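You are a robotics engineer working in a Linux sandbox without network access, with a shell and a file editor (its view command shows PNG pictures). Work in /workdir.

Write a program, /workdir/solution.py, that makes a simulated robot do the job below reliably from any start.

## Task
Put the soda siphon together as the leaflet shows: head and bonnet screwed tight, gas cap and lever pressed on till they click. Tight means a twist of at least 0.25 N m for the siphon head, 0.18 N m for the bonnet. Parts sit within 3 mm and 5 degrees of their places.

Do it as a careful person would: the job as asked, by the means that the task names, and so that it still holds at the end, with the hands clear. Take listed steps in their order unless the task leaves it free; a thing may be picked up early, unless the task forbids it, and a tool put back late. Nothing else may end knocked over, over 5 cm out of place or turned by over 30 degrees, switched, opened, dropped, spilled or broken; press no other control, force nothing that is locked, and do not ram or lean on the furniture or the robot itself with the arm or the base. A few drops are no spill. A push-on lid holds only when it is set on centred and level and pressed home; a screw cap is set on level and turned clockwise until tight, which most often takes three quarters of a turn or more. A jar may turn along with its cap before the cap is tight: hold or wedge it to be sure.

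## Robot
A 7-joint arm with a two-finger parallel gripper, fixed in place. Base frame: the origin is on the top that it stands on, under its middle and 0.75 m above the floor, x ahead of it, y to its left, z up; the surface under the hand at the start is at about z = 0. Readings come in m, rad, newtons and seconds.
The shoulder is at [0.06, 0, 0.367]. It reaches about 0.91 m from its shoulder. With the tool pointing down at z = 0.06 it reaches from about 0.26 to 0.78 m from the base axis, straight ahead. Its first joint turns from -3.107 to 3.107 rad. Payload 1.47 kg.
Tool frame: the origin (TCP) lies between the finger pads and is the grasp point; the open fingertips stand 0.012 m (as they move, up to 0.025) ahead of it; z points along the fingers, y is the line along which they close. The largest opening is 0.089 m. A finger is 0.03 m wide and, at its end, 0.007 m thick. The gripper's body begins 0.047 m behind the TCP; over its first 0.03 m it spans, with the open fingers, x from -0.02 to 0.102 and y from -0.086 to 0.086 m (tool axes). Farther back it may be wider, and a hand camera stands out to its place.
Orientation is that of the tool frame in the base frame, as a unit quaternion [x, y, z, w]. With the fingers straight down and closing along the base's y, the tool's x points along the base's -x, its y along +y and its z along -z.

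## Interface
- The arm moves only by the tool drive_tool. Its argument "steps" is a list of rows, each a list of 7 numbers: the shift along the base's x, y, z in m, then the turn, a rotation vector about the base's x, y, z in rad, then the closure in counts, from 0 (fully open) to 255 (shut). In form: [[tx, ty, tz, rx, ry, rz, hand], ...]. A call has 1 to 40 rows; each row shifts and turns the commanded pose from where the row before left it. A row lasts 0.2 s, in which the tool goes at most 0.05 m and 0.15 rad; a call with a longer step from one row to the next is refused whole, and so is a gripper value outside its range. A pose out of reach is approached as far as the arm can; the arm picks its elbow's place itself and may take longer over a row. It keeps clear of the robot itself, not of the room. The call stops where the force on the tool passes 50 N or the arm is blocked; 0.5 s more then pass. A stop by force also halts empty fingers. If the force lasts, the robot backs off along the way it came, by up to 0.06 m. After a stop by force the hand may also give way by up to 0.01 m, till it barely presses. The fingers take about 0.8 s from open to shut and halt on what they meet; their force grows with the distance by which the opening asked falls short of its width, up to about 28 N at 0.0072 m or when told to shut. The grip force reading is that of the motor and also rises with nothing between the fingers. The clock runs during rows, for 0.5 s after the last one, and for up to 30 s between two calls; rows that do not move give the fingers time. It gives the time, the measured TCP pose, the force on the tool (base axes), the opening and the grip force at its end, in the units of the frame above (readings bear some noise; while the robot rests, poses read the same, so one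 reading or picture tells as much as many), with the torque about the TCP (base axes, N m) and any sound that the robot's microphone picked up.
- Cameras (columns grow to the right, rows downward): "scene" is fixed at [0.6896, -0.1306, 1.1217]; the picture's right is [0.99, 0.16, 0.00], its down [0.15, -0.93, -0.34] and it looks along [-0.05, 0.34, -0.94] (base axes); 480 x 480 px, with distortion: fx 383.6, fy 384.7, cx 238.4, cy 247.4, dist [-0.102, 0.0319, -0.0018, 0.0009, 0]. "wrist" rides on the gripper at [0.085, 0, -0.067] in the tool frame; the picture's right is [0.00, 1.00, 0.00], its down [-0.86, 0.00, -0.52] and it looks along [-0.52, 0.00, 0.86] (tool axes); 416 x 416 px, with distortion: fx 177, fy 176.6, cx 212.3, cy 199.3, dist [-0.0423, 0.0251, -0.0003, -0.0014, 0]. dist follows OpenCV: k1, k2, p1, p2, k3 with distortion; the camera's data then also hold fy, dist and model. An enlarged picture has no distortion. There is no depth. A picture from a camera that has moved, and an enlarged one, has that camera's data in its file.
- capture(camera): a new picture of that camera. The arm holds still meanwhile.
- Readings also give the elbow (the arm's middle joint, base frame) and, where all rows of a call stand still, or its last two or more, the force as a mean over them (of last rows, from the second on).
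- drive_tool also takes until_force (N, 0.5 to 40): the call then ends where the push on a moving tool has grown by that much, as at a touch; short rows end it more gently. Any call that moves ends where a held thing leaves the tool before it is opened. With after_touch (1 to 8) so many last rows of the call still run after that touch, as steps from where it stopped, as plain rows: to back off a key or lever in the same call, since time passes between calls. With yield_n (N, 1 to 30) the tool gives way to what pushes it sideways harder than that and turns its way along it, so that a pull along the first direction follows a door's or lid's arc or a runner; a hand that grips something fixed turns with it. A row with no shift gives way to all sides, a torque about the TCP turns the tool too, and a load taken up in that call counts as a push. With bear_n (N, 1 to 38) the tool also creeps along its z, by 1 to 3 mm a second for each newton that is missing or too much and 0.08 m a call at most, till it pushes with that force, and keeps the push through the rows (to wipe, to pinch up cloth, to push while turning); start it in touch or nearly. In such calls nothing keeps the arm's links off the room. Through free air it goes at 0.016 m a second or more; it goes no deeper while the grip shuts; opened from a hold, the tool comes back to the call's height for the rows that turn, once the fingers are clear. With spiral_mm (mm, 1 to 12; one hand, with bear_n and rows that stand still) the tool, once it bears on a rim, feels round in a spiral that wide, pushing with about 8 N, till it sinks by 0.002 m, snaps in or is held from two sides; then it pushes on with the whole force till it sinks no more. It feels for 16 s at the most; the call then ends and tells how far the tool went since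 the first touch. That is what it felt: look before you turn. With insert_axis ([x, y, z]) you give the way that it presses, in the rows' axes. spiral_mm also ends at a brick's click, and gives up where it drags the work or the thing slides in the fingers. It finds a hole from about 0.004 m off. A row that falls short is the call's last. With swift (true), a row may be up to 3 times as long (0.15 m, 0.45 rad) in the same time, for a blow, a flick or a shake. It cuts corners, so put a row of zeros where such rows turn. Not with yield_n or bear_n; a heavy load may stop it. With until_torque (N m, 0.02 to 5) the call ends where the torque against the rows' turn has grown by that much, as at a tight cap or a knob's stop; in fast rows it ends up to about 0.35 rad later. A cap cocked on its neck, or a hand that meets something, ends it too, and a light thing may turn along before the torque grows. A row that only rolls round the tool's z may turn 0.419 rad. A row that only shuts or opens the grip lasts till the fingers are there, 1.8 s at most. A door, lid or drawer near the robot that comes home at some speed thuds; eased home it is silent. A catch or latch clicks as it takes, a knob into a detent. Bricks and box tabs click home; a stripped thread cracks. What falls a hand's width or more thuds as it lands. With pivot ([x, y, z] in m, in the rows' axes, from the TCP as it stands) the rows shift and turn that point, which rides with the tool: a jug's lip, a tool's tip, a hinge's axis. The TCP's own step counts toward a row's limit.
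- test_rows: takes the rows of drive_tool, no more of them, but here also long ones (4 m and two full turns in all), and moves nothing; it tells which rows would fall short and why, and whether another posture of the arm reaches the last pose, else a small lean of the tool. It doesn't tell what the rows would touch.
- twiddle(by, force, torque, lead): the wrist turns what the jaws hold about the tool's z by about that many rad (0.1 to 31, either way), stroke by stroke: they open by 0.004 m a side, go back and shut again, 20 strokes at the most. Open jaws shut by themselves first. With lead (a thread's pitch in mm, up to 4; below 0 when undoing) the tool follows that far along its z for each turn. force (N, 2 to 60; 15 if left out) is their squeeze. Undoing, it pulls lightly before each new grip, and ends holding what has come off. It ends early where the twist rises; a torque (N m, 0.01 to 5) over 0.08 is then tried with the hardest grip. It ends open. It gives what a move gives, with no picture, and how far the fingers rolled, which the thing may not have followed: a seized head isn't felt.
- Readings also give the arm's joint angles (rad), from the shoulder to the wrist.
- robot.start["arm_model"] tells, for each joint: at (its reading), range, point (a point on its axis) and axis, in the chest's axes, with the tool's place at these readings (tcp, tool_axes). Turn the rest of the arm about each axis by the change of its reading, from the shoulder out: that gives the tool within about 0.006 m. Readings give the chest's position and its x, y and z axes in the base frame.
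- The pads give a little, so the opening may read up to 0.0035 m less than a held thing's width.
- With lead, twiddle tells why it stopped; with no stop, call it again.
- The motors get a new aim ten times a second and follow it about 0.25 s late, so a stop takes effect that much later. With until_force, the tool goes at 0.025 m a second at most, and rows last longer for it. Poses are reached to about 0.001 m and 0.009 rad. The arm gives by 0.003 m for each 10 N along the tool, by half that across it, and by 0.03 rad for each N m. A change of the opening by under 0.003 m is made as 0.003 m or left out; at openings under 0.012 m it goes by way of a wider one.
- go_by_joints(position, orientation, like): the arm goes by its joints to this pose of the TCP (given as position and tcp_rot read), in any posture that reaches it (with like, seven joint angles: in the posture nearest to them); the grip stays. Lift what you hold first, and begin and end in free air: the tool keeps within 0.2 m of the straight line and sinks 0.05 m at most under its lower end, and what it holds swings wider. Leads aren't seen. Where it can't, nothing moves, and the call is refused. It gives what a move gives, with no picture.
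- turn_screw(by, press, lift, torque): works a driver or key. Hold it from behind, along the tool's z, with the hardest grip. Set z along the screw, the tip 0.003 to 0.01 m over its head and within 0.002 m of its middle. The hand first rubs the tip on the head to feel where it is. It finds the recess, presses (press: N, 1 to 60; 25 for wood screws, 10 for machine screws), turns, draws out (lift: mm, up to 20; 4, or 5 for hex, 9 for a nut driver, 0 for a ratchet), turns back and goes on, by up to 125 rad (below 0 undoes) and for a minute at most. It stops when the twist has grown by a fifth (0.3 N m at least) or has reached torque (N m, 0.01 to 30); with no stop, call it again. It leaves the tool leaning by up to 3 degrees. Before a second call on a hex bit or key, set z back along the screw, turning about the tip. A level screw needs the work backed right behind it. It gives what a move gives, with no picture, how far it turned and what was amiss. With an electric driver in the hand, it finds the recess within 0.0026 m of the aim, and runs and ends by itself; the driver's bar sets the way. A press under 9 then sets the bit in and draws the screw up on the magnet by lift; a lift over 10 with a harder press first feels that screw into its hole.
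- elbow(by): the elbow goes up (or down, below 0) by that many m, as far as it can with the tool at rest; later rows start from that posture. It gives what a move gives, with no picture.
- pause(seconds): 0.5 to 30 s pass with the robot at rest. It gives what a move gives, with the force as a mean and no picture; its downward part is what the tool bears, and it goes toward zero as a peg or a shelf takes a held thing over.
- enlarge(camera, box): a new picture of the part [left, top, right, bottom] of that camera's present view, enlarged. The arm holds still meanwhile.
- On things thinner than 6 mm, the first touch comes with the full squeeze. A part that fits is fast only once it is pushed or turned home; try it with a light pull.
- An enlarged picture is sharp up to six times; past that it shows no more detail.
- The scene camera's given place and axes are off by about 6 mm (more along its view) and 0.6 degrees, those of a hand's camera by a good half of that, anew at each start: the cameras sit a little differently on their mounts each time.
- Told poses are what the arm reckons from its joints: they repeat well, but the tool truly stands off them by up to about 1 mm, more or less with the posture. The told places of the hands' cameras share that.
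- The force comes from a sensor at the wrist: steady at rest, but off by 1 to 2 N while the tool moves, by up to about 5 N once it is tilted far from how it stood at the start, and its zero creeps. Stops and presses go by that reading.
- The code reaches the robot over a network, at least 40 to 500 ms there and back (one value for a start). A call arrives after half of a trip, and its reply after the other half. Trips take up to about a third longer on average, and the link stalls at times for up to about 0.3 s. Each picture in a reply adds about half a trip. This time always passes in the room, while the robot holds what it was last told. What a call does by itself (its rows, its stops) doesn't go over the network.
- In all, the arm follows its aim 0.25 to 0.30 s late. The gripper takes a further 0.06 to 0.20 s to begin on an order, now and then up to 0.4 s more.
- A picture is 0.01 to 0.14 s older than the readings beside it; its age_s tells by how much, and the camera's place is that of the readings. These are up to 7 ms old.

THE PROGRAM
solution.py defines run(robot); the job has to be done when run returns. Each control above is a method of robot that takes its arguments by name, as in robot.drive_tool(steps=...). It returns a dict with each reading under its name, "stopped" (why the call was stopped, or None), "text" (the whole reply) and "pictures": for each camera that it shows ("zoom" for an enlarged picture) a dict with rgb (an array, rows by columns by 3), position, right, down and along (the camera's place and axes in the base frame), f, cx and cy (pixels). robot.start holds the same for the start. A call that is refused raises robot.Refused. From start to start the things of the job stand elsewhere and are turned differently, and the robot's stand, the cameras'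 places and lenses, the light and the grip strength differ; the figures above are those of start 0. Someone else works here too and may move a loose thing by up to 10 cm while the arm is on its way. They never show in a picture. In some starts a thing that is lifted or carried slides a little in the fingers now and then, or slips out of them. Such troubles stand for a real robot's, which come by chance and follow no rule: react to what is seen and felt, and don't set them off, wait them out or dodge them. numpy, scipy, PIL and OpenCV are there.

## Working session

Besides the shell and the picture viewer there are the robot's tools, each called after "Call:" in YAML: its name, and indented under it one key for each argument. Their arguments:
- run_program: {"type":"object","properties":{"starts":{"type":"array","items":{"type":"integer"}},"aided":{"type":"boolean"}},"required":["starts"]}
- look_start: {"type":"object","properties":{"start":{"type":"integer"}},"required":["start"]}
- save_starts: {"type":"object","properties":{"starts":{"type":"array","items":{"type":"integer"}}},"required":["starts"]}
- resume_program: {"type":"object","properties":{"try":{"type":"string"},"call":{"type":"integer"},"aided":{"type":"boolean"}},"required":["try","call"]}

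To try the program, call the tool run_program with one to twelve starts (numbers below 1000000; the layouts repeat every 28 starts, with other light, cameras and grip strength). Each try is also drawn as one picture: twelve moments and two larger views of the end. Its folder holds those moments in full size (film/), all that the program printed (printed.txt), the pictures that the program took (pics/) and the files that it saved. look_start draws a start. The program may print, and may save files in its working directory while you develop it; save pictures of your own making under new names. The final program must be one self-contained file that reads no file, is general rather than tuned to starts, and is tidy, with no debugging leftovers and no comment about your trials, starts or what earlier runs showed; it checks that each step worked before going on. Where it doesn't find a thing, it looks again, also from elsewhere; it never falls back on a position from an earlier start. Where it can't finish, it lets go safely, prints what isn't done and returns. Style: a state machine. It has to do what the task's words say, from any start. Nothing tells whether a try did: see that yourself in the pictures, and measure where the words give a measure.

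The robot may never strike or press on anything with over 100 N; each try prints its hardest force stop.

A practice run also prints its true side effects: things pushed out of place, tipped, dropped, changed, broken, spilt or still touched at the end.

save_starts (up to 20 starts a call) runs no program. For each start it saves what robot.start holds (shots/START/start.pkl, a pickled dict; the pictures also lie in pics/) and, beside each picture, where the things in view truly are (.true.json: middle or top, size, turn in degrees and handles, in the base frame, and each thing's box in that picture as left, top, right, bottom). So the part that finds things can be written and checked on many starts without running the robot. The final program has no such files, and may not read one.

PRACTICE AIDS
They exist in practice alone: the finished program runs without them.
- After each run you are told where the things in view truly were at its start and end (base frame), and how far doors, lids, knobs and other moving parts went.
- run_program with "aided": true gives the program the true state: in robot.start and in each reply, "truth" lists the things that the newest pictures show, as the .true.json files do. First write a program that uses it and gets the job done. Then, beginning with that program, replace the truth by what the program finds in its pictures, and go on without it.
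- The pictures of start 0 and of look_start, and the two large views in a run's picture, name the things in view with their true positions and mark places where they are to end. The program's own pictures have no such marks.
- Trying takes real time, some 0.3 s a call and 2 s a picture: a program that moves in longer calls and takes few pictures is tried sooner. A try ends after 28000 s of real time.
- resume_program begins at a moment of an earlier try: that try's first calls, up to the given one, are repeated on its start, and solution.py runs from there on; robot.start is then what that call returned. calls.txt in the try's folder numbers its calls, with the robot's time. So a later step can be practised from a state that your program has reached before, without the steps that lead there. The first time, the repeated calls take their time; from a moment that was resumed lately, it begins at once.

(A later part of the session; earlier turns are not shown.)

```bash
cd /workdir; cat src/d_arm.py; cat src/z_dev.py
```

```text
# ----------------------------------------------------------------------------- the arm

WIDEST = 0.0888
HEADROOM = 0.025        # kept under the hand and its load on the way
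ELBOW_ROOM = 0.15       # kept between the tool and the wall on the way
DUCK = 0.012            # over a grip, at which the fingers go in under the shelf
STIFFNESS = 1600        # of the arm and the siphon together when pressing down, in N/m
TWIST_LIMIT = 2.85      # how far the last joint is turned either way


def fingertip(opening):
    """How far the fingertips stand ahead of the tool's origin."""
    return np.interp(opening, (0, 0.02, 0.03, 0.05, 0.07, WIDEST),
                     (0.0246, 0.0256, 0.0252, 0.0232, 0.0189, 0.0126))


@lru_cache(maxsize=None)
class Hand:
    """The room that the hand takes, in the tool frame, between two openings in millimetres."""

    def __init__(self, narrow, wide):
        short, long = np.sort(fingertip(np.array([narrow, wide]) * MM)) / MM
        near, far = narrow / 2, wide / 2
        fingers = [box(xs, side * np.array(ys), zs) for side in (1, -1) for xs, ys, zs in (
            ((-16, 16), (near, far + 7.5), (short - 39, long)),
            ((-8.5, 8.5), (near, far + 13), (short - 39, long - 8)),
            ((-14, 14), (near, far + 16), (short - 52, long - 39)))]
        span = min(far + 51, 87)
        links = [box((-14, 14), side * np.array([min(near, 12), outer]), zs) for side in (1, -1)
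                 for outer, zs in ((far + 28, (short - 62, long - 50)), (span, (short - 85, long - 62)))]
        body = [*links, box((-25, 25), (-52, 52), (-80, -47)), box((-32, 32), (-52, 52), (-120, -80)),
                box((-38, 38), (-52, 52), (-190, -120)), box((-56, -32), (-30, 30), (-120, -82)),
                box((32, 85), (-14, 14), (-125, -92)), box((75, 110), (-22, 22), (-100, -66))]
        self.boxes = np.array(fingers + body).reshape(-1, 8, 3)
        self.fingers = np.concatenate([skin(piece, 3 * MM) for piece in fingers])
        self.body = np.concatenate([skin(piece, 0.012) for piece in body])
        self.whole = np.concatenate([self.fingers[::4], self.body])
        self.tips = np.concatenate([piece[1] for piece in fingers])
        self.knobs = np.concatenate([piece[1] for piece in body])

    def contains(self, points):
        low, high = self.boxes.min(axis=1) - MM, self.boxes.max(axis=1) + MM
        return ((points[:, None] > low) & (points[:, None] < high)).all(axis=2).any()


def opened_from(width):
    """The room that the hand takes between this opening and its widest."""
    return Hand(round(width / MM), round(WIDEST / MM))


class Space:
    """Tells whether the hand and the arm stay clear of a set of obstacles."""

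    def __init__(self, prisms, wall=NO_WALL):
        shelf, walls = prisms_of([SHELF], np.eye(4)), prisms_of(WALL.pieces, wall)
        self.wall, self.way = wall, Relief(prisms + shelf, 15 * MM)
        self.tight = Relief(prisms + walls, 1.5 * MM)
        self.roomy, self.body = (Relief(prisms + shelf + walls, margin * MM) for margin in (5, 8))

    def admits(self, tool, hand):
        """Whether the hand can come down to the pose, straight or ducking in under the shelf."""
        def fits(pose):
            return (self.tight.clearance(placed(pose, hand.fingers)) > 1.2 * MM
                    and self.body.clearance(placed(pose, hand.body)) > 6 * MM)

        return (fits(tool) and from_shelf(placed(raised(tool, DUCK), hand.fingers)) > 5 * MM
                and fits(entry := drawn_back(tool, hand.fingers))
                and not overhung(placed(entry, hand.fingers)))

    def from_wall(self, points):
        return placed(inverse(self.wall), points)[..., 0].min()

    def passes(self, tool, points):
        return (self.way.clearance(placed(tool, points)) > HEADROOM - 5 * MM
                and self.from_wall(tool[:3, 3]) > ELBOW_ROOM - 0.02)

    def hover(self, tool, points):
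        """The lowest pose above `tool`, and off the wall, from which it is safe to travel."""
        short = max(0, ELBOW_ROOM - self.from_wall(tool[:3, 3]))
        stretch = [shift(self.wall[:3, 0] * off) @ tool for off in (*np.arange(0, short, 0.02), short)]
        headroom = min(self.way.clearance(placed(pose, points)) for pose in stretch)
        return raised(stretch[-1], max(0, HEADROOM + 2 * MM - headroom))


class Chain:
    """The arm's kinematics."""
    NIMBLE = np.array([1, 1, 0.15, 1, 1, 1, 1])     # sparing the third joint keeps the elbow up
    UNDERSIDE = np.array([level(around) * np.cos(down) - UP * np.sin(down)
                          for around, down in product(np.arange(12) * np.pi / 6, (0, 0.6, 1.2))])

    def __init__(self, start):
        model, chest = start["arm_model"], np.array(start["chest position"])
        self.rest, self.limits = np.array(model["at"]), np.array(model["range"]) + (0.08, -0.08)
        self.points = np.array(model["point"]) + chest
        self.axes = np.array(model["axis"]) / np.linalg.norm(model["axis"], axis=1)[:, None]
        self.tool = frame(Rotation.from_matrix(np.transpose(model["tool_axes"])).as_matrix(),
                          model["tcp"] + chest)
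        self.shoulder = self.points[1]
        self.barred = []    # tool poses of which the arm has fallen short

    def forward(self, joints):
        """The tool's pose, and a point on each joint's axis and its direction."""
        rotations = Rotation.from_rotvec(self.axes * (joints - self.rest)[:, None]).as_matrix()
        link, points, axes = np.eye(4), np.empty((7, 3)), np.empty((7, 3))
        for i, (rotation, point) in enumerate(zip(rotations, self.points)):
            points[i], axes[i] = placed(link, point), link[:3, :3] @ self.axes[i]
            link = link @ frame(rotation, point - rotation @ point)
        return link @ self.tool, points, axes

    def solve(self, tool, joints=None):
        """Joint angles that reach the pose, or None."""
        if joints is None:
            azimuth = heading(placed(tool, -0.25 * UP) - self.shoulder)
            twist = wrapped(azimuth + np.pi / 2 - heading(-tool[:3, 1]))
            joints = np.array([azimuth, 0.2, 0, 1.6, 0, 1.0, twist])
        for _ in range(40):
            nimble = self.NIMBLE * (joints == np.clip(joints, *self.limits.T))
            joints = np.clip(joints, *self.limits.T)
            pose, points, axes = self.forward(joints)
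            miss = np.r_[tool[:3, 3] - pose[:3, 3], 0.3 * turn_between(pose, tool)]
            if np.linalg.norm(miss) < 0.2 * MM:
                return joints
            slope = np.r_[np.cross(axes, pose[:3, 3] - points).T, 0.3 * axes.T] * nimble
            step = nimble * (slope.T @ np.linalg.solve(slope @ slope.T + 1e-4 * np.eye(6), miss))
            joints = joints + step * min(1, 0.4 / np.abs(step).max())
        return None

    def clear(self, joints, space):
        """Whether the wrist and the forearm keep off the obstacles."""
        tool, points, axes = self.forward(joints)
        balls = [(placed(tool, -0.235 * UP), 0.045), (points[4], 0.068),
                 *((points[4] - axes[4] * back, 0.045) for back in np.arange(0.06, 0.3, 0.05))]
        skins = np.concatenate([centre + radius * self.UNDERSIDE for centre, radius in balls])
        return space.way.clearance(skins) > 0.015 and space.from_wall(skins) > 0.02

    def descends(self, top, tool, space):
        """Whether the tool can go straight down without a folded elbow or a flip of the wrist."""
        if any(np.abs(tool - other).max() < 0.1 for other in self.barred):
            return False
        joints, drop = None, top[2, 3] - tool[2, 3]
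        for height in np.linspace(drop, 0, int(drop / 0.06) + 2):
            before, joints = joints, self.solve(raised(tool, height), joints)
            if (joints is None or joints[3] > 3.01 or abs(joints[6]) > TWIST_LIMIT
                    or not self.clear(joints, space)
                    or before is not None and abs(joints[4] - before[4]) > 0.35
                    or abs(joints[5]) < 0.1 and abs(np.sin(joints[4])) > 0.4):
                return False
        return True

    def strain(self, tools):
        """Roughly how far the arm has to stretch for each pose; 1 is its full length."""
        wrists = tools[..., :3, 3] - 0.247 * tools[..., :3, 2] - self.shoulder
        along = (wrists * tools[..., :3, 2]).sum(axis=-1)
        across = np.sqrt(np.maximum((wrists ** 2).sum(axis=-1) - along ** 2, 0))
        return np.hypot(along, across - 0.076) / 0.645


class Arm:
    """Moves the robot and takes its pictures."""

    def __init__(self, robot):
        self.robot, self.state = robot, robot.start
        self.chain, self.eye = Chain(robot.start), Eye()
        self.lens = robot.start["pictures"]["wrist"]
        axes = np.array([self.lens["right"], self.lens["down"], self.lens["along"]]).T
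        self.mount = inverse(self.pose) @ frame(axes, self.lens["position"])
        self.asked, self.unloaded = WIDEST, np.zeros(3)
        self.news = ""      # sounds and reasons for stops since the last grip

    @property
    def pose(self):
        return frame(Rotation.from_quat(self.state["tcp_rot"]).as_matrix(), self.state["position"])

    @property
    def joints(self):
        return np.array(self.state["joint angles"])

    @property
    def force(self):
        """The force on the tool since it was last tared."""
        return self.state["contact_force"] - self.unloaded

    @property
    def opening(self):
        return self.state["opening"]

    def bulk(self, load=()):
        """Points on the hand as it is now, and on its load, in the tool frame."""
        opening = round(self.opening / MM)
        return np.concatenate([Hand(opening, opening).whole, np.reshape(load, (-1, 3))])

    def note(self, reply):
        self.state = reply
        self.news += f" {reply.get('heard')} {reply['stopped']}"
        return reply["stopped"]

    def drive(self, rows, **options):
        """Runs rows of shifts and turns; tells why they were stopped, if they were."""
        closure = float(np.clip(255 * (1 - self.asked / WIDEST), 0, 255))
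        steps = [[*map(float, row), closure] for row in rows]
        for start in range(0, len(steps), 40):
            if self.note(self.robot.drive_tool(steps=steps[start:start + 40], **options)):
                break
        return self.state["stopped"]

    def glide(self, goal, pace=0.04, **options):
        """A straight move, `pace` to a row; tells why it was stopped, if it was."""
        way = np.r_[goal[:3, 3] - self.pose[:3, 3], turn_between(self.pose, goal)]
        count = int(max(np.linalg.norm(way[:3]) / pace, np.linalg.norm(way[3:]) / 0.14)) + 1
        stopped = self.drive([way / count] * count, **options)
        if "out of reach" in self.state["text"] and np.linalg.norm((goal - self.pose)[:3, 3]) > 5 * MM:
            self.chain.barred.append(goal)
            raise Setback("the arm falls short")
        return stopped

    def go(self, goal, pace=0.04, **options):
        """A straight move that must not meet anything."""
        if self.glide(goal, pace, **options):
            raise Setback(f"a move was cut short ({self.state['stopped']})")

    def roll(self, angle, pace, **options):
        """Turns clockwise, seen from above."""
        count = int(abs(angle) / pace) + 1
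        return self.drive([(0, 0, 0, 0, 0, -angle / count)] * count, **options)

    def settle(self, goal, point=np.zeros(3), within=0.75 * MM):
        """Corrects until a point of the tool frame is where the goal pose puts it."""
        for _ in range(5):
            miss = placed(goal, point) - placed(self.pose, point)
            if np.hypot(*miss[:2]) < within and abs(miss[2]) < 0.8 * MM:
                return
            self.drive([(*np.clip(0.7 * miss, -0.01, 0.01), 0, 0, 0)])

    def tare(self):
        self.drive(np.zeros((2, 6)))
        self.unloaded = np.array(self.state["contact_force"])

    def bear(self, push, slant):
        """One short step toward pressing down with `push`, the force leaning by `slant`.

        The arm spreads outward as it presses, which the step makes up for.
        """
        force, outward = self.force, level(heading(self.pose[:3, 3] - self.chain.shoulder))
        rise = np.clip((force[2] - push) / STIFFNESS, -2 * MM, 5 * MM)
        aside = (0.15 * MM * (force - slant * force[2]) + 0.075 * rise * outward)[:2]
        self.drive([(*aside / 2, rise / 2, 0, 0, 0)] * 2 + [np.zeros(6)] * 2)

    def jaws(self, opening):
        if opening != self.asked:
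            self.asked = opening
            self.drive([np.zeros(6)])

    def cross(self, goal):
        """Goes sideways until the tool is over the goal."""
        if flat_distance(self.pose[:3, 3], goal[:3, 3]) > 5 * MM:
            self.go(at_height(goal, self.pose[2, 3]), 0.01, until_force=5)

    def come_over(self, tool, load=()):
        """Goes to straight above a pose, ducking in if that is under the shelf."""
        if overhung(placed(tool, self.bulk(load))):
            entry = drawn_back(tool, self.bulk(load))
            self.cross(entry)
            self.go(raised(entry, DUCK), 0.005, until_force=5)
        self.cross(tool)

    def come_out(self, load=()):
        """Backs out from under the shelf, if it is there."""
        if overhung(placed(self.pose, self.bulk(load))):
            self.go(raised(self.pose, DUCK), 0.005)
            self.cross(drawn_back(self.pose, self.bulk(load)))

    def withdraw(self, space):
        """Rises straight out of the clutter, leaves the wall and opens wide."""
        self.come_out()
        above = space.hover(self.pose, opened_from(self.opening).whole)
        if self.glide(at_height(self.pose, above[2, 3])):
            self.go(at_height(self.pose, above[2, 3]))
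        self.cross(above)
        self.jaws(WIDEST)

    def swing(self, start, end):
        """Goes by the joints, in stages too short for the robot to choose a way of its own."""
        slant = max(np.sin(lean(self.chain.forward(joints)[0])) for joints in (start, end))
        stages = int(np.abs((end - start) * (1, 1, 1, 1, 1, 1, slant)).max() / 0.6) + 1
        for joints in np.linspace(start, end, stages + 1)[1:]:
            pose = self.chain.forward(joints)[0]
            if self.note(self.robot.go_by_joints(
                    position=pose[:3, 3].tolist(), like=joints.tolist(),
                    orientation=Rotation.from_matrix(pose[:3, :3]).as_quat().tolist())):
                raise Setback(f"a move was cut short ({self.state['stopped']})")

    def travel(self, goal, space, load=()):
        """Goes up, across by the joints and down, no higher than the obstacles demand."""
        bulk = self.bulk(load)

        def passable(start, end):
            line = np.linspace(start, end, int(np.abs(end - start).max() / 0.07) + 2)
            return all(space.passes(self.chain.forward(joints)[0], bulk)
                       and self.chain.clear(joints, space) for joints in line)

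        def levels(pose, seed):
            poses = [raised(space.hover(pose, bulk), lift) for lift in np.arange(0, 0.4, 0.04)]
            solved = [(pose, self.chain.solve(pose, seed)) for pose in poses]
            return [(pose, joints) for pose, joints in solved if joints is not None]

        routes = product(levels(self.pose, self.joints), levels(goal, None))
        for (start, before), (end, after) in sorted(routes, key=lambda r: r[0][0][2, 3] + r[1][0][2, 3]):
            if passable(before, after):
                if np.linalg.norm((start - self.pose)[:3, 3]) > 3 * MM:
                    self.go(start)
                self.swing(before, after)
                if end[2, 3] > goal[2, 3] + 3 * MM:
                    self.go(goal)
                return
        raise Setback("there is no clear way for the arm")

    def picture(self, region):
        reply = self.robot.enlarge(camera="wrist", box=[int(edge) for edge in region])
        return View(reply["pictures"]["zoom"], self.eye)

    def close_up(self, point, radius):
        """An enlarged picture of the surroundings of a point."""
        lens, width = self.lens, self.lens["rgb"].shape[1]
        local = placed(inverse(self.pose @ self.mount), point)
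        matrix = np.array([[lens["f"], 0, lens["cx"]], [0, lens["fy"], lens["cy"]], [0, 0, 1]])
        pixel = cv2.projectPoints(local[None], np.zeros(3), np.zeros(3), matrix,
                                  np.array(lens["dist"]))[0].ravel()
        half = int(np.clip(lens["f"] * radius / local[2], width / 12, width / 2))
        pixel = np.clip(pixel, half, width - half).astype(int)
        return self.picture([*(pixel - half), *(pixel + half)])

    def awkwardness(self, tool, point, space):
        """How poorly the camera would see a point with the hand open; over 1 if not at all."""
        camera = tool @ self.mount
        local = placed(inverse(camera), point)
        distance = np.linalg.norm(local)
        sight = camera[:3, 3] + np.outer(np.arange(0.05, distance - 0.015, 0.004) / distance,
                                         point - camera[:3, 3])
        hidden = (space.roomy.clearance(sight) < 0
                  or opened_from(WIDEST).contains(placed(inverse(tool), sight)))
        return hidden + (1 - local[2] / distance) * 3.5

    def look_round(self, point, height, count, space, screens, shoot):
        """Pictures that `shoot` takes from evenly spaced sides of a point."""
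        outward = (point - self.chain.shoulder) * (1, 1, 0)
        farthest = np.interp(height, (0.3, 0.42), (0.64, 0.58))
        position = (self.chain.shoulder * (1, 1, 0) + UP * height
                    + level(heading(outward)) * np.clip(np.linalg.norm(outward), 0.28, farthest))
        rounds = []
        for first_side in heading(outward) + np.arange(np.pi / 16, 2 * np.pi / count, np.pi / 8):
            poses = [space.hover(looking(position, first_side + side * 2 * np.pi / count), self.bulk())
                     for side in range(count)]
            stops = [(joints[6], pose) for pose in poses
                     if (joints := self.chain.solve(pose)) is not None and self.chain.clear(joints, space)]
            cost = (3 * (count - len(stops)) + sum(self.awkwardness(pose, point, screens) + 3 * pose[2, 3]
                                                   + 0.01 * twist ** 2 for twist, pose in stops))
            rounds.append((cost, sorted(stops, key=first, reverse=bool(self.joints[6] > 0))))
        views = []
        for _, pose in min(rounds, key=first)[1]:
            self.travel(pose, space)
            views += shoot()
        return views


# ============================================================ development hooks (not in the final file)
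import pickle as _pickle, time as _time
np.set_printoptions(precision=1, suppress=True, linewidth=170)
_truth, _log, _out, _print = {}, [], [], print
def print(*a, **k):
    _out.append(' '.join(map(str, a)))
    if _OFFLINE: _print(*a)
_OFFLINE = False
def _true(part):
    t = _truth.get(part.name)
    if t is None: return None
    c=np.array(t['centre']); yaw=np.radians(t['yaw']+90)
    if part is HEAD and t['tilt']>45:
        ax=level(np.radians(t['yaw']-90)); Xd=-np.cross(UP,ax)*np.cos(.19)+UP*np.sin(.19)
        R=np.array([Xd,np.cross(ax,Xd),ax]).T; return frame(R,c-R@[-.01,0,.027])
    R=turn(UP*yaw)
    if t['tilt']>45: R=R@turn(Y*np.radians(-t['tilt']))
    off={'siphon head':[-.01,0,.027],'soda lever':[.018,0,.0205]}.get(part.name,[0,0,part.middle[2]])
    return frame(R[:3,:3],c-R[:3,:3]@off)
def _cmp(part, pose):
    tp = _true(part)
    if tp is None or pose is None: return ''
    d = (placed(pose, part.middle) - placed(tp, part.middle)) * 1000
    s = f'err {d} lean {np.degrees(lean(pose)):.1f}/{_truth[part.name]["tilt"]}'
    if not part.round: s += f' yaw {np.degrees(turn_between(tp, pose)[2]):.1f}'
    return s
class _Proxy:
    def __init__(s, robot): s.r, s.start, s.Refused, s.n, s.t = robot, robot.start, robot.Refused, 0, 0
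    def __getattr__(s, name):
        def call(**k):
            try: r = getattr(s.r, name)(**k)
            except s.Refused as e:
                _log.append((name, k, ('refused', str(e)))); s.n += 1; print(f'      refused {name} {e}'); raise
            s.n += 1; s.t = r.get('time', s.t)
            for t in r.get('truth', []) or []: _truth[t['name']] = t
            _log.append((name, k, {**r, 'pictures': {c: {a: b for a, b in p.items() if a != 'rgb'} for c, p in r.get('pictures', {}).items()}}))
            if r.get('heard'): print(f'      heard {r["heard"]} at call {s.n}')
            if s.fuse and name != 'enlarge':
                s.fuse -= 1
                if not s.fuse: return s.drop()
            return r
        return call
    fuse = 0
    def drop(s):
        arm = _JOB[0].arm; s.fuse = 0
        print(f'    CHAOS drop at {arm.pose[:3, 3] * 1000}')
        s.drive_tool(steps=[[0] * 6 + [255 * (1 - (_JOB[0].move.width + .004) / WIDEST)]] * 6)
        r = s.drive_tool(steps=[[0] * 6 + [min(255, 255 * (1 - arm.asked / WIDEST))]] * 4)
        return dict(r, stopped='the held thing left the tool')
_fit, _recognise, _fits = fit, recognise, []
def fit(thing, guess, views, *a, **k):
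    r = _fit(thing, guess, views, *a, **k); _fits.append((thing, guess, r)); return r
def recognise(thing, *a, **k):
    r = _recognise(thing, *a, **k); _fits.append((thing, None, (r[1], r[0]))); return r
def _wrap(cls, name, after):
    f = getattr(cls, name)
    def g(self, *a, **k):
        _fits.clear(); r = None
        try: r = f(self, *a, **k); return r
        finally:
            try: after(self, r, *a)
            except Exception as e: print('dev', name, repr(e))
    setattr(cls, name, g)
def _state(name):
    f = getattr(Job, name)
    def g(self):
        print(f'[{self.arm.robot.n} t={self.arm.robot.t:.0f}] {name} {self.part.name}', flush=True)
        return f(self)
    setattr(Job, name, g)
def _tilt(p): return round(np.degrees(np.pi - lean(p)))
def _last(j, what):
    if _fits:
        th, guess, (pose, sup) = _fits[-1]
        print(f'    {what} sup {sup:.2f}', '' if guess is None else f'moved {(placed(pose, th.middle) - placed(guess, th.middle)) * 1000}', _cmp(th, pose))
def _regard(j, r):
    th, guess, _ = _fits[0]; pose = j.carried
    print(f'    held sups {[round(float(f[2][1]), 2) for f in _fits]} open {j.arm.opening * 1000:.1f} moved {(placed(pose, th.middle) - placed(guess, th.middle)) * 1000} before: {_cmp(th, guess)} after: {_cmp(th, pose)}')
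def _check(j, r):
    for th, guess, (pose, sup) in [max((f for f in _fits if f[0] is t), key=lambda f: f[2][1]) for t in {f[0]: 0 for f in _fits}]: print(f'    check {th.name} sup {sup:.2f} moved {(placed(pose, th.middle) - placed(guess, th.middle)) * 1000} yaw {np.degrees(turn_between(guess, pose)[2]):.1f}', _cmp(th, pose))
def _survey(j, r):
    print('    ' + ' | '.join(f'{p.name} ' + (f'{placed(j.table.parts[p], p.middle)[:2] * 1000} ' + (f'e{flat_distance(placed(j.table.parts[p], p.middle), placed(_true(p), p.middle)) * 1000:.0f}' if p.name in _truth else '') if p in j.table.parts else 'NONE') for p in (s.part for s in j.todo)))
_wrap(Job, 'survey', _survey)
_wrap(Job, 'measure_bottle', lambda j, r: print('    bore', j.bore * 1000, _truth.get('siphon bottle', {}).get('centre'), 'mount', j.arm.eye.mount_error * 1000))
_wrap(Job, 'prepare', lambda j, r: print('    early', [p.name for p in j.early]))
def _located(j, r):
    seen = [f for f in _fits if f[1] is None]
    if seen: _fits.append(max(seen, key=lambda f: f[2][1]))
    _last(j, 'located' + ' leaning' * bool(len(seen) > 1 and seen[1][2][1] > seen[0][2][1]))
_wrap(Job, 'locate', _located)
_wrap(Job, 'last_look', lambda j, r, *a: _last(j, 'pre-grasp'))
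_wrap(Job, 'regard', _regard)
_wrap(Job, 'check', _check)
_wrap(Job, 'plan', lambda j, r: j.move and print(f'    tilt {_tilt(j.table.parts[j.part] @ j.move.grip)}>{_tilt(j.move.goal @ j.move.grip)} width {j.move.width * 1000:.1f} final {j.move.final} goal {j.move.goal[:3, 3] * 1000}'))
_wrap(Job, 'take', lambda j, r, *a: print(f'    grip {j.arm.opening * 1000:.1f} {j.arm.state["grip_force"]} F {j.arm.force}'))
_JOB = []
def _z(): j = _JOB[0]; return '' if j.held is None else f'part z {j.carried[2, 3] * 1000:.1f}'
_glide, _drive = Arm.glide, Arm.drive
def _g(self, goal, pace=0.04, **o):
    r = _glide(self, goal, pace, **o)
    if o and (r or pace == .002): print(f'    touch {bool(r)} {_z()} tool {self.pose[:3, 3] * 1000} F {self.force}')
    return r
Arm.glide = _g
_wrap(Arm, 'bear', lambda a, r, *x: x[0] and print(f'    bear F {a.force} {_z()} open {a.opening * 1000:.1f}'))
_wrap(Arm, 'roll', lambda a, r, *x: x[0] > 0 and print(f'    roll {x[0]:.2f} q7 {a.joints[6]} {_z()} F {a.force} T {a.state["ft_torque"]} {(r or "")[:60]}'))
for _s in State:
    if _s is not State.STOP: _state(_s.name.lower())
_CHAOS, _dropped, _carry = 0, [], Job.carry
def _c(j, goal):
    p = j.arm.robot
    if _dropped.count(j.part) < 1 and _rng.random() < _CHAOS: _dropped.append(j.part); p.fuse = int(_rng.integers(1, 5))
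    _carry(j, goal)
    if p.fuse: j.arm.note(p.drop()); raise Setback('it has slipped out of the fingers')
Job.carry = _c
def run(robot):
    global _rng; _rng = np.random.default_rng(int(robot.start['pictures']['wrist']['rgb'].sum()))
    proxy = _Proxy(robot); job = Job(proxy); _JOB.append(job); t0 = _time.process_time()
    try: job.run()
    finally:
        print(f'calls {proxy.n} t={proxy.t:.0f} cpu {_time.process_time() - t0:.0f}')
        if not _OFFLINE:
            _pickle.dump((robot.start, _log), open('log.pkl', 'wb')); open('dev.txt', 'w').write('\n'.join(_out) + '\n')
            _print('\n'.join(l[:110] for l in _out if l[0] not in ' ['))
```

```bash
cd /workdir; ls runs/031_start45; grep -n "gas cap" runs/031_start45/dev.txt | head -60; cat runs/031_start45/printed.txt | tail -20; cat st.py
```

```text
calls.txt
dev.txt
film
film.png
log.pkl
pics
printed.txt
solution.py
5:    riser tube [497.4 522.2] e3 | neck seal [236.7 250. ] e1 | siphon head [255.  385.1] e2 | valve spring [637.3 390.6] e2 | valve pin [340.1 336.4] e1 | bonnet [452.9 160.9] e1 | gas cap [500.4 188.6] e1 | soda lever [228.2 111.4] e1
131:[381 t=756] locate gas cap
133:[389 t=768] plan gas cap
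135:[389 t=768] pick gas cap
138:[397 t=781] place gas cap
156:gas cap, PLACE: it does not go on
157:[496 t=906] recover gas cap
158:[496 t=906] set_down gas cap
161:[507 t=923] locate gas cap
163:[513 t=933] plan gas cap
165:[513 t=933] pick gas cap
168:[520 t=946] place gas cap
186:gas cap, PLACE: it does not go on
187:[613 t=1065] recover gas cap
188:[613 t=1065] set_down gas cap
191:[624 t=1082] locate gas cap
193:[630 t=1092] plan gas cap
195:[630 t=1092] pick gas cap
198:[642 t=1130] set_down gas cap
201:[655 t=1151] locate gas cap
203:[662 t=1162] plan gas cap
205:[662 t=1162] pick gas cap
208:[671 t=1181] set_down gas cap
211:[682 t=1198] locate gas cap
213:[688 t=1206] plan gas cap
215:[688 t=1206] pick gas cap
218:[695 t=1218] set_down gas cap
221:[707 t=1236] locate gas cap
223:[714 t=1246] plan gas cap
225:[714 t=1246] pick gas cap
228:[726 t=1282] set_down gas cap
231:[741 t=1304] locate gas cap
233:[748 t=1315] plan gas cap
235:[748 t=1315] pick gas cap
238:[754 t=1331] set_down gas cap
241:[765 t=1346] locate gas cap
243:[771 t=1357] plan gas cap
245:[771 t=1357] pick gas cap
248:[777 t=1372] set_down gas cap
251:[787 t=1385] locate gas cap
253:[793 t=1395] plan gas cap
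255:[793 t=1395] pick gas cap
258:[799 t=1410] set_down gas cap
261:[807 t=1423] locate gas cap
263:[813 t=1432] plan gas cap
265:[813 t=1432] pick gas cap
268:[825 t=1453] set_down gas cap
271:[838 t=1472] locate gas cap
273:[845 t=1483] plan gas cap
275:[845 t=1483] pick gas cap
278:[851 t=1496] place gas cap
296:gas cap, PLACE: it does not go on
297:[929 t=1597] recover gas cap
298:[929 t=1597] set_down gas cap
301:[939 t=1612] locate gas cap
303:[945 t=1621] plan gas cap
305:[945 t=1621] pick gas cap
308:[951 t=1633] place gas cap
326:gas cap, PLACE: it does not go on
327:[1053 t=1757] recover gas cap
gas cap, PLACE: it does not go on
gas cap, PLACE: it does not go on
gas cap, PLACE: it does not go on
gas cap, PLACE: it does not go on
gas cap, PLACE: it does not go on
gas cap, PLACE: it does not go on
gas cap, LOCATE: it is not where it was seen
gas cap, PLACE: it does not go on
gas cap, PLACE: it does not go on
gas cap, PLAN: there is no way to take it
Not done: gas cap, soda lever
calls 1904 t=3089 cpu 234
import glob,re,collections,sys
S=collections.defaultdict(list)
for f in sorted(sum((glob.glob(f'runs/{a}_*/dev.txt') for a in sys.argv[1:]),[])):
    for m in re.finditer(r'\[\d+ t=\d+\] place (.*)\n((?:[^\[].*\n)*)',open(f).read()):
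        z=re.findall(r'touch \w+ part z ([\d.]+)',m.group(2))
        if z: S[m.group(1)].append((len(z),float(z[-1]),f[5:16],z))
for k,v in S.items():
    print(k,len(v),sorted(collections.Counter(x[0] for x in v).items()),'last z',np.percentile([x[1] for x in v],(0,25,50,75,100)).round(1) if (np:=__import__('numpy')) else 0)
    for x in v:
        if x[0]>2: print('    ',x[2],' '.join(x[3][:10]))
```

```bash
cd /workdir; sed -n 1,200p runs/031_start45/dev.txt | cut -c1-200 | sed -n '1,6p;28,62p;110,200p'; python3 st.py 029 030 031
```

```text
[0 t=0] find_bottle riser tube
[15 t=25] measure_bottle riser tube
    bore [385.1 250.7 170. ] [0.385, 0.251, 0.088] mount [ 0.3  1.3 -0.8 -0.6 -7.  -7.4]
[39 t=52] survey riser tube
    riser tube [497.4 522.2] e3 | neck seal [236.7 250. ] e1 | siphon head [255.  385.1] e2 | valve spring [637.3 390.6] e2 | valve pin [340.1 336.4] e1 | bonnet [452.9 160.9] e1 | gas cap [500.4 188.
[55 t=65] prepare riser tube
[102 t=176] place neck seal
    held sups [0.58, 0.6, 0.47, 0.44] open 24.4 moved [-0.3  0.1 -0.3] before: err [-0.2  0.4  0.3] lean 0.2/0 after: err [-0.5  0.5  0. ] lean 0.2/0
    touch True part z 173.6 tool [385.9 250.6 201.3] F [ 0.2 -0.1  0.2]
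[110 t=189] tamp neck seal
    touch True  tool [386.  250.8 207.2] F [0.2 0.3 0.5]
[115 t=197] let_go neck seal
[117 t=200] check neck seal
    check neck seal sup 0.73 moved [-0.5 -0.5  0.5] yaw 0.0 err [0.2 0.2 0.5] lean 0.0/0
[123 t=210] locate siphon head
    located sup 0.72  err [0.5 0.2 0.1] lean 89.5/90 yaw -0.2
[129 t=219] plan siphon head
    tilt 18>46 width 21.6 final False goal [105.1 381.5  12. ]
[129 t=219] pick siphon head
    pre-grasp sup 0.76 moved [ 0.6 -0.2 -0.1] err [ 1.1 -0.  -0. ] lean 89.6/90 yaw 0.1
    grip 22.0 27.1 F [0.  0.3 0. ]
[137 t=238] set_down siphon head
    held sups [0.76, 0.77, 0.44, 0.3] open 22.0 moved [ 0.2  0.1 -0.3] before: err [0.1 1.3 0.6] lean 28.8/29 yaw 0.1 after: err [0.3 1.4 0.3] lean 28.8/29 yaw 0.1
    touch True part z 11.3 tool [120.2 381.3  71.5] F [-1.8 -1.3 -5.1]
[148 t=253] locate siphon head
    located sup 0.39  err [  5.5 -16.8   0. ] lean 0.0/0 yaw -179.9
[155 t=264] plan siphon head
    tilt 0>0 width 43.6 final True goal [385.1 250.7 157. ]
[155 t=264] pick siphon head
    pre-grasp sup 0.63 moved [-0.5  0.4 -0. ] err [  5.  -16.4  -0. ] lean 0.2/0 yaw -179.1
    grip 44.0 26.9 F [-0.1 -0.1  0.2]
[161 t=282] place siphon head
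    held sups [0.64, 0.69, 0.44, 0.34] open 44.0 moved [ 0.   0.  -1.3] before: err [-16.5  -6.4   1. ] lean 0.4/1 yaw -179.7 after: err [-16.5  -6.3  -0.3] lean 0.3/1 yaw 179.4
    touch True part z 161.3 tool [384.4 251.4 198.4] F [-0.5  0.9  0.4]
[170 t=301] screw siphon head
    roll 5.71 q7 2.859 part z 158.8 F [-1.8 -1.8  3.7] T [0.02, 0.14, 0.04] 
    grip 44.0 22.3 F [-0.9  0.9  0. ]
    roll 3.12 q7 2.836 part z 157.2 F [-0.8  2.5  3. ] T [0.0, 0.05, 0.04] 
    grip 44.0 22.1 F [-1.4  0.5  0.1]
    roll 3.15 q7 2.855 part z 155.7 F [-1.4  0.7  5.6] T [-0.16, 0.05, -0.01] 
    grip 44.0 21.5 F [ 0.4  0.  -0.3]
[320 t=593] plan bonnet
    tilt 0>0 width 30.8 final True goal [385.  251.1 199. ]
[320 t=593] pick bonnet
    pre-grasp sup 0.93 moved [ 0.4  0.1 -0. ] err [-0.2 -0.3 -0.5] lean 0.4/0
    grip 30.8 27.2 F [-0.1  0.   0.3]
[326 t=603] place bonnet
    held sups [0.93, 0.96, 0.39, 0.35] open 30.8 moved [ 0.2 -0.1 -0.8] before: err [-0.7  0.7  0.3] lean 0.1/0 after: err [-0.5  0.5 -0.5] lean 0.1/0
    touch True part z 202.7 tool [384.7 251.3 236.9] F [-0.4  0.   0.7]
[339 t=621] screw bonnet
    roll 5.69 q7 2.822 part z 201.1 F [-2.8 -1.1  8.2] T [-0.09, -0.18, 0.04] 
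    grip 30.8 27.4 F [-1.3 -0.4  0.2]
    roll 5.68 q7 2.84 part z 200.0 F [-3.  -2.   7.4] T [-0.14, -0.02, 0.03] 
    grip 30.8 27.9 F [-0.2  0.   0.3]
    roll 5.70 q7 2.84 part z 198.3 F [-1.2 -0.5  6.8] T [-0.13, -0.2, 0.02] 
    grip 30.8 26.5 F [0.  0.4 0.1]
    roll 5.68 q7 -0.864 part z 197.9 F [-0.9 -0.6  0.4] T [-0.07, -0.08, -0.02] stopped in row 40: the torque grew by the amount asked; the 
    roll 3.71 q7 -0.81 part z 197.6 F [ 0.6 -1.3 -0.3] T [-0.09, -0.17, -0.08] stopped in row 3: the torque grew by the amount asked; the c
[372 t=742] let_go bonnet
[375 t=747] check bonnet
    check siphon head sup 0.34 moved [ 0.4 -0.1  1.4] yaw 0.3 err [16.5  3.8  1.2] lean 0.1/0 yaw 179.4
    check bonnet sup 0.94 moved [-0.2 -1.  -0.3] yaw -0.1 err [-0.4 -0.   0.2] lean 0.1/0
[381 t=756] locate gas cap
    located sup 0.82  err [-0.1  0.2 -0.5] lean 0.1/0
[389 t=768] plan gas cap
    tilt 0>0 width 18.0 final True goal [348.4 242.1 181. ]
[389 t=768] pick gas cap
    pre-grasp sup 0.98 moved [-0.4  0.4 -0.2] err [-0.5  0.7 -0.7] lean 0.1/0
    grip 18.0 18.3 F [-0.2 -0.2  0.3]
[397 t=781] place gas cap
    held sups [0.83, 0.85, 0.35, 0.46] open 18.0 moved [ 0.3 -0.2  0. ] before: err [-0.5 -0.  -0.3] lean 0.2/0 after: err [-0.2 -0.2 -0.2] lean 0.2/0
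    touch True part z 188.2 tool [349.2 242.8 223.1] F [-0.1 -0.2  0.6]
    touch True part z 188.3 tool [350.2 241.7 223.2] F [-0.1 -0.6  1. ]
    touch True part z 188.2 tool [349.1 243.6 223.1] F [0.2 0.2 0.9]
    touch True part z 188.2 tool [348.3 243.4 223.1] F [-0.1  0.1  0.5]
    touch True part z 188.1 tool [347.5 242.2 223. ] F [ 0.1 -0.1  0.5]
    touch True part z 188.2 tool [347.8 241.3 223.1] F [-0.4 -0.6  1.7]
    touch True part z 188.0 tool [349.1 240.5 222.9] F [0.1 0.  0.5]
    touch True part z 187.7 tool [350.9 242.5 222.6] F [-0.5 -0.1  1.1]
    touch True part z 187.8 tool [350.8 244.1 222.7] F [-0.7  0.   0.8]
    touch True part z 187.7 tool [349.3 245.1 222.6] F [-0.1  0.   0.2]
    touch True part z 187.6 tool [347.3 244.8 222.5] F [-0.4  0.3  0.7]
    touch True part z 188.2 tool [346.  242.9 223.1] F [-0.2 -0.1  0.7]
    touch True part z 188.0 tool [346.1 240.7 222.9] F [-0.2  0.   1. ]
    touch True part z 187.9 tool [347.4 240.2 222.8] F [-0.5 -0.2  2.2]
    touch True part z 188.0 tool [348.7 239.6 222.9] F [-0.5 -0.3  0.4]
    touch True part z 187.6 tool [350.8 241.2 222.5] F [-0.6 -0.1  0.6]
gas cap, PLACE: it does not go on
[496 t=906] recover gas cap
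[496 t=906] set_down gas cap
    held sups [0.73, 0.81, 0.29, 0.29] open 18.0 moved [-0.2  0.1 -0. ] before: err [ 0.1  0.7 -0.2] lean 0.1/4 after: err [-0.   0.8 -0.3] lean 0.1/4
    touch True part z -0.4 tool [500.9 189.6  34.6] F [0.1 0.2 0.2]
[507 t=923] locate gas cap
    located sup 0.84  err [-0.7 -0.2 -0.5] lean 0.1/0
[513 t=933] plan gas cap
    tilt 0>0 width 18.0 final True goal [348.4 242.1 181. ]
[513 t=933] pick gas cap
    pre-grasp sup 0.99 moved [-0.7  0.3 -0.2] err [-1.3  0.1 -0.7] lean 0.1/0
    grip 18.0 28.2 F [ 0.   0.1 -0.1]
[520 t=946] place gas cap
    held sups [0.8, 0.83, 0.39, 0.4] open 18.0 moved [ 0.2 -0.1 -0.3] before: err [-0.3  0.5 -0.4] lean 0.2/0 after: err [-0.2  0.4 -0.7] lean 0.2/0
    touch True part z 188.2 tool [347.8 241.9 223.4] F [ 0.  -0.1  0.3]
    touch True part z 187.9 tool [349.8 243.  223.1] F [0.1 0.3 0.2]
    touch True part z 187.6 tool [348.8 243.1 222.8] F [0.3 0.1 0.8]
    touch True part z 187.9 tool [347.8 243.2 223.1] F [0.1 0.2 0. ]
    touch True part z 188.0 tool [346.6 242.5 223.2] F [-0.1  0.1  0.4]
    touch True part z 187.8 tool [347.6 241.  223. ] F [-0.6 -0.4  1. ]
    touch True part z 187.8 tool [348.5 241.1 223. ] F [0.3 0.  0.3]
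    touch True part z 187.6 tool [350.8 242.6 222.8] F [0.1 0.2 0.8]
    touch True part z 187.4 tool [350.2 243.8 222.6] F [ 0.4 -0.2  0.4]
    touch True part z 187.6 tool [349.2 244.6 222.8] F [0.5 0.  0.5]
    touch True part z 187.7 tool [346.1 244.4 222.9] F [-0.4 -0.1  0.5]
    touch True part z 187.9 tool [345.3 243.  223.1] F [0.1 0.  0.5]
    touch True part z 187.8 tool [346.1 241.8 223. ] F [-0.1  0.1  0.2]
    touch True part z 187.9 tool [347.  240.1 223.1] F [-0.2  0.3  1. ]
    touch True part z 187.7 tool [348.6 239.7 222.9] F [0.3 0.3 0.6]
    touch True part z 187.5 tool [349.9 241.1 222.7] F [-0.2  0.   0.4]
gas cap, PLACE: it does not go on
[613 t=1065] recover gas cap
[613 t=1065] set_down gas cap
    held sups [0.8, 0.79, 0.25, 0.35] open 18.0 moved [-0.3  0.1  0.5] before: err [-0.4  0.2 -0.4] lean 0.2/4 after: err [-0.8  0.3  0.1] lean 0.1/4
    touch True part z -0.0 tool [500.8 188.6  34.7] F [0.1 0.  0. ]
[624 t=1082] locate gas cap
    located sup 0.49  err [-0.5 -0.4 -0.5] lean 179.8/0
[630 t=1092] plan gas cap
    tilt 60>30 width 18.0 final False goal [108.8 397.2  18. ]
[630 t=1092] pick gas cap
    pre-grasp sup 0.78 moved [-0.7 -1.3 -0. ] err [-1.2 -1.7 -0.5] lean 179.7/0
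    grip 18.0 18.8 F [-0.3  0.1 -0.1]
[642 t=1130] set_down gas cap
    held sups [0.89, 0.67, 0.65, 0.33] open 18.0 moved [ 0.  -0.3  0.1] before: err [-0.6 -0.7  0.2] lean 89.9/90 after: err [-0.6 -1.   0.3] lean 90.0/90
    touch True part z 16.3 tool [117.4 414.3  29.6] F [ 0.6 -0.5  0. ]
riser tube 28 [(1, 27), (4, 1)] last z [20.  21.2 21.4 21.5 22. ]
     029_start28 25.8 25.5 26.3 21.4
neck seal 30 [(1, 23), (2, 2), (4, 1), (5, 2), (16, 2)] last z [172.  172.9 173.2 173.6 184.8]
     029_start34 184.2 184.5 185.0 184.6 172.9
     030_start24 183.4 182.7 182.5 182.6 172.0
     031_start31 184.3 183.7 183.9 184.4 184.6 183.9 185.2 186.3 184.9 185.4
     031_start31 184.6 185.6 185.2 185.1 184.8 184.6 186.2 186.1 184.7 185.6
     031_start44 183.6 184.5 183.4 172.6
siphon head 25 [(1, 24), (5, 1)] last z [160.7 162.  162.2 162.8 163.9]
     030_start23 167.9 168.5 168.9 167.9 162.5
valve spring 25 [(1, 25)] last z [196.1 196.7 197.  197.2 197.6]
valve pin 25 [(1, 25)] last z [198.  198.6 198.7 199.1 200.1]
bonnet 25 [(1, 21), (2, 1), (3, 1), (4, 2)] last z [199.1 202.6 202.9 203.6 205.2]
     029_start34 207.8 214.8 207.4 203.3
     029_start37 207.9 208.0 208.4 203.8
     031_start32 207.9 206.7 205.2
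gas cap 33 [(1, 16), (3, 1), (4, 3), (5, 3), (7, 1), (16, 9)] last z [181.2 182.1 183.  187.5 190. ]
     029_start34 189.2 189.1 182.6
     029_start38 190.0 191.1 190.6 189.6 181.9
     030_start22 191.8 191.5 191.6 183.9
     030_start23 191.4 186.8 186.8 186.5 185.7 185.7 185.5
     030_start24 190.8 190.2 189.9 189.6 194.3 194.0 189.4 190.2 188.3 188.0
     030_start24 191.2 191.9 191.6 190.9 183.2
     030_start25 190.7 191.8 191.2 191.4 182.6
     031_start29 191.0 192.9 191.9 184.9
     031_start44 189.5 190.2 189.8 181.7
     031_start45 188.2 188.3 188.2 188.2 188.1 188.2 188.0 187.7 187.8 187.7
     031_start45 188.2 187.9 187.6 187.9 188.0 187.8 187.8 187.6 187.4 187.6
     031_start45 188.6 188.4 188.5 188.5 188.6 188.4 188.4 188.2 188.2 188.2
     031_start45 188.5 188.7 188.5 188.6 188.5 188.3 188.5 188.3 188.2 188.3
     031_start45 188.2 188.2 188.2 188.3 188.4 188.3 188.2 188.0 187.9 188.2
     031_start45 188.7 188.7 188.7 188.7 188.6 188.8 188.7 188.6 188.7 188.5
     031_start45 188.6 188.4 188.3 188.5 188.4 188.6 188.3 188.1 188.1 188.4
     031_start45 188.3 188.3 188.4 188.4 188.3 188.2 188.3 188.0 188.2 188.0
soda lever 25 [(1, 16), (3, 2), (4, 3), (5, 2), (6, 1), (17, 1)] last z [216.  216.8 217.1 217.3 222.7]
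     029_start34 251.1 223.8 222.8 223.2 223.0 223.6 223.3 222.8 222.0 223.4
     029_start34 224.0 226.5 216.7
     029_start37 224.4 227.7 224.6 216.8
     029_start41 223.7 222.8 224.5 224.0 216.0
     029_start46 223.3 227.6 228.0 227.5 216.3
     030_start22 222.2 222.4 222.5 216.2
     030_start23 227.5 226.6 228.3 224.9 223.8 217.2
     031_start32 225.3 224.6 227.2 218.0
     031_start42 223.9 224.0 216.9
```

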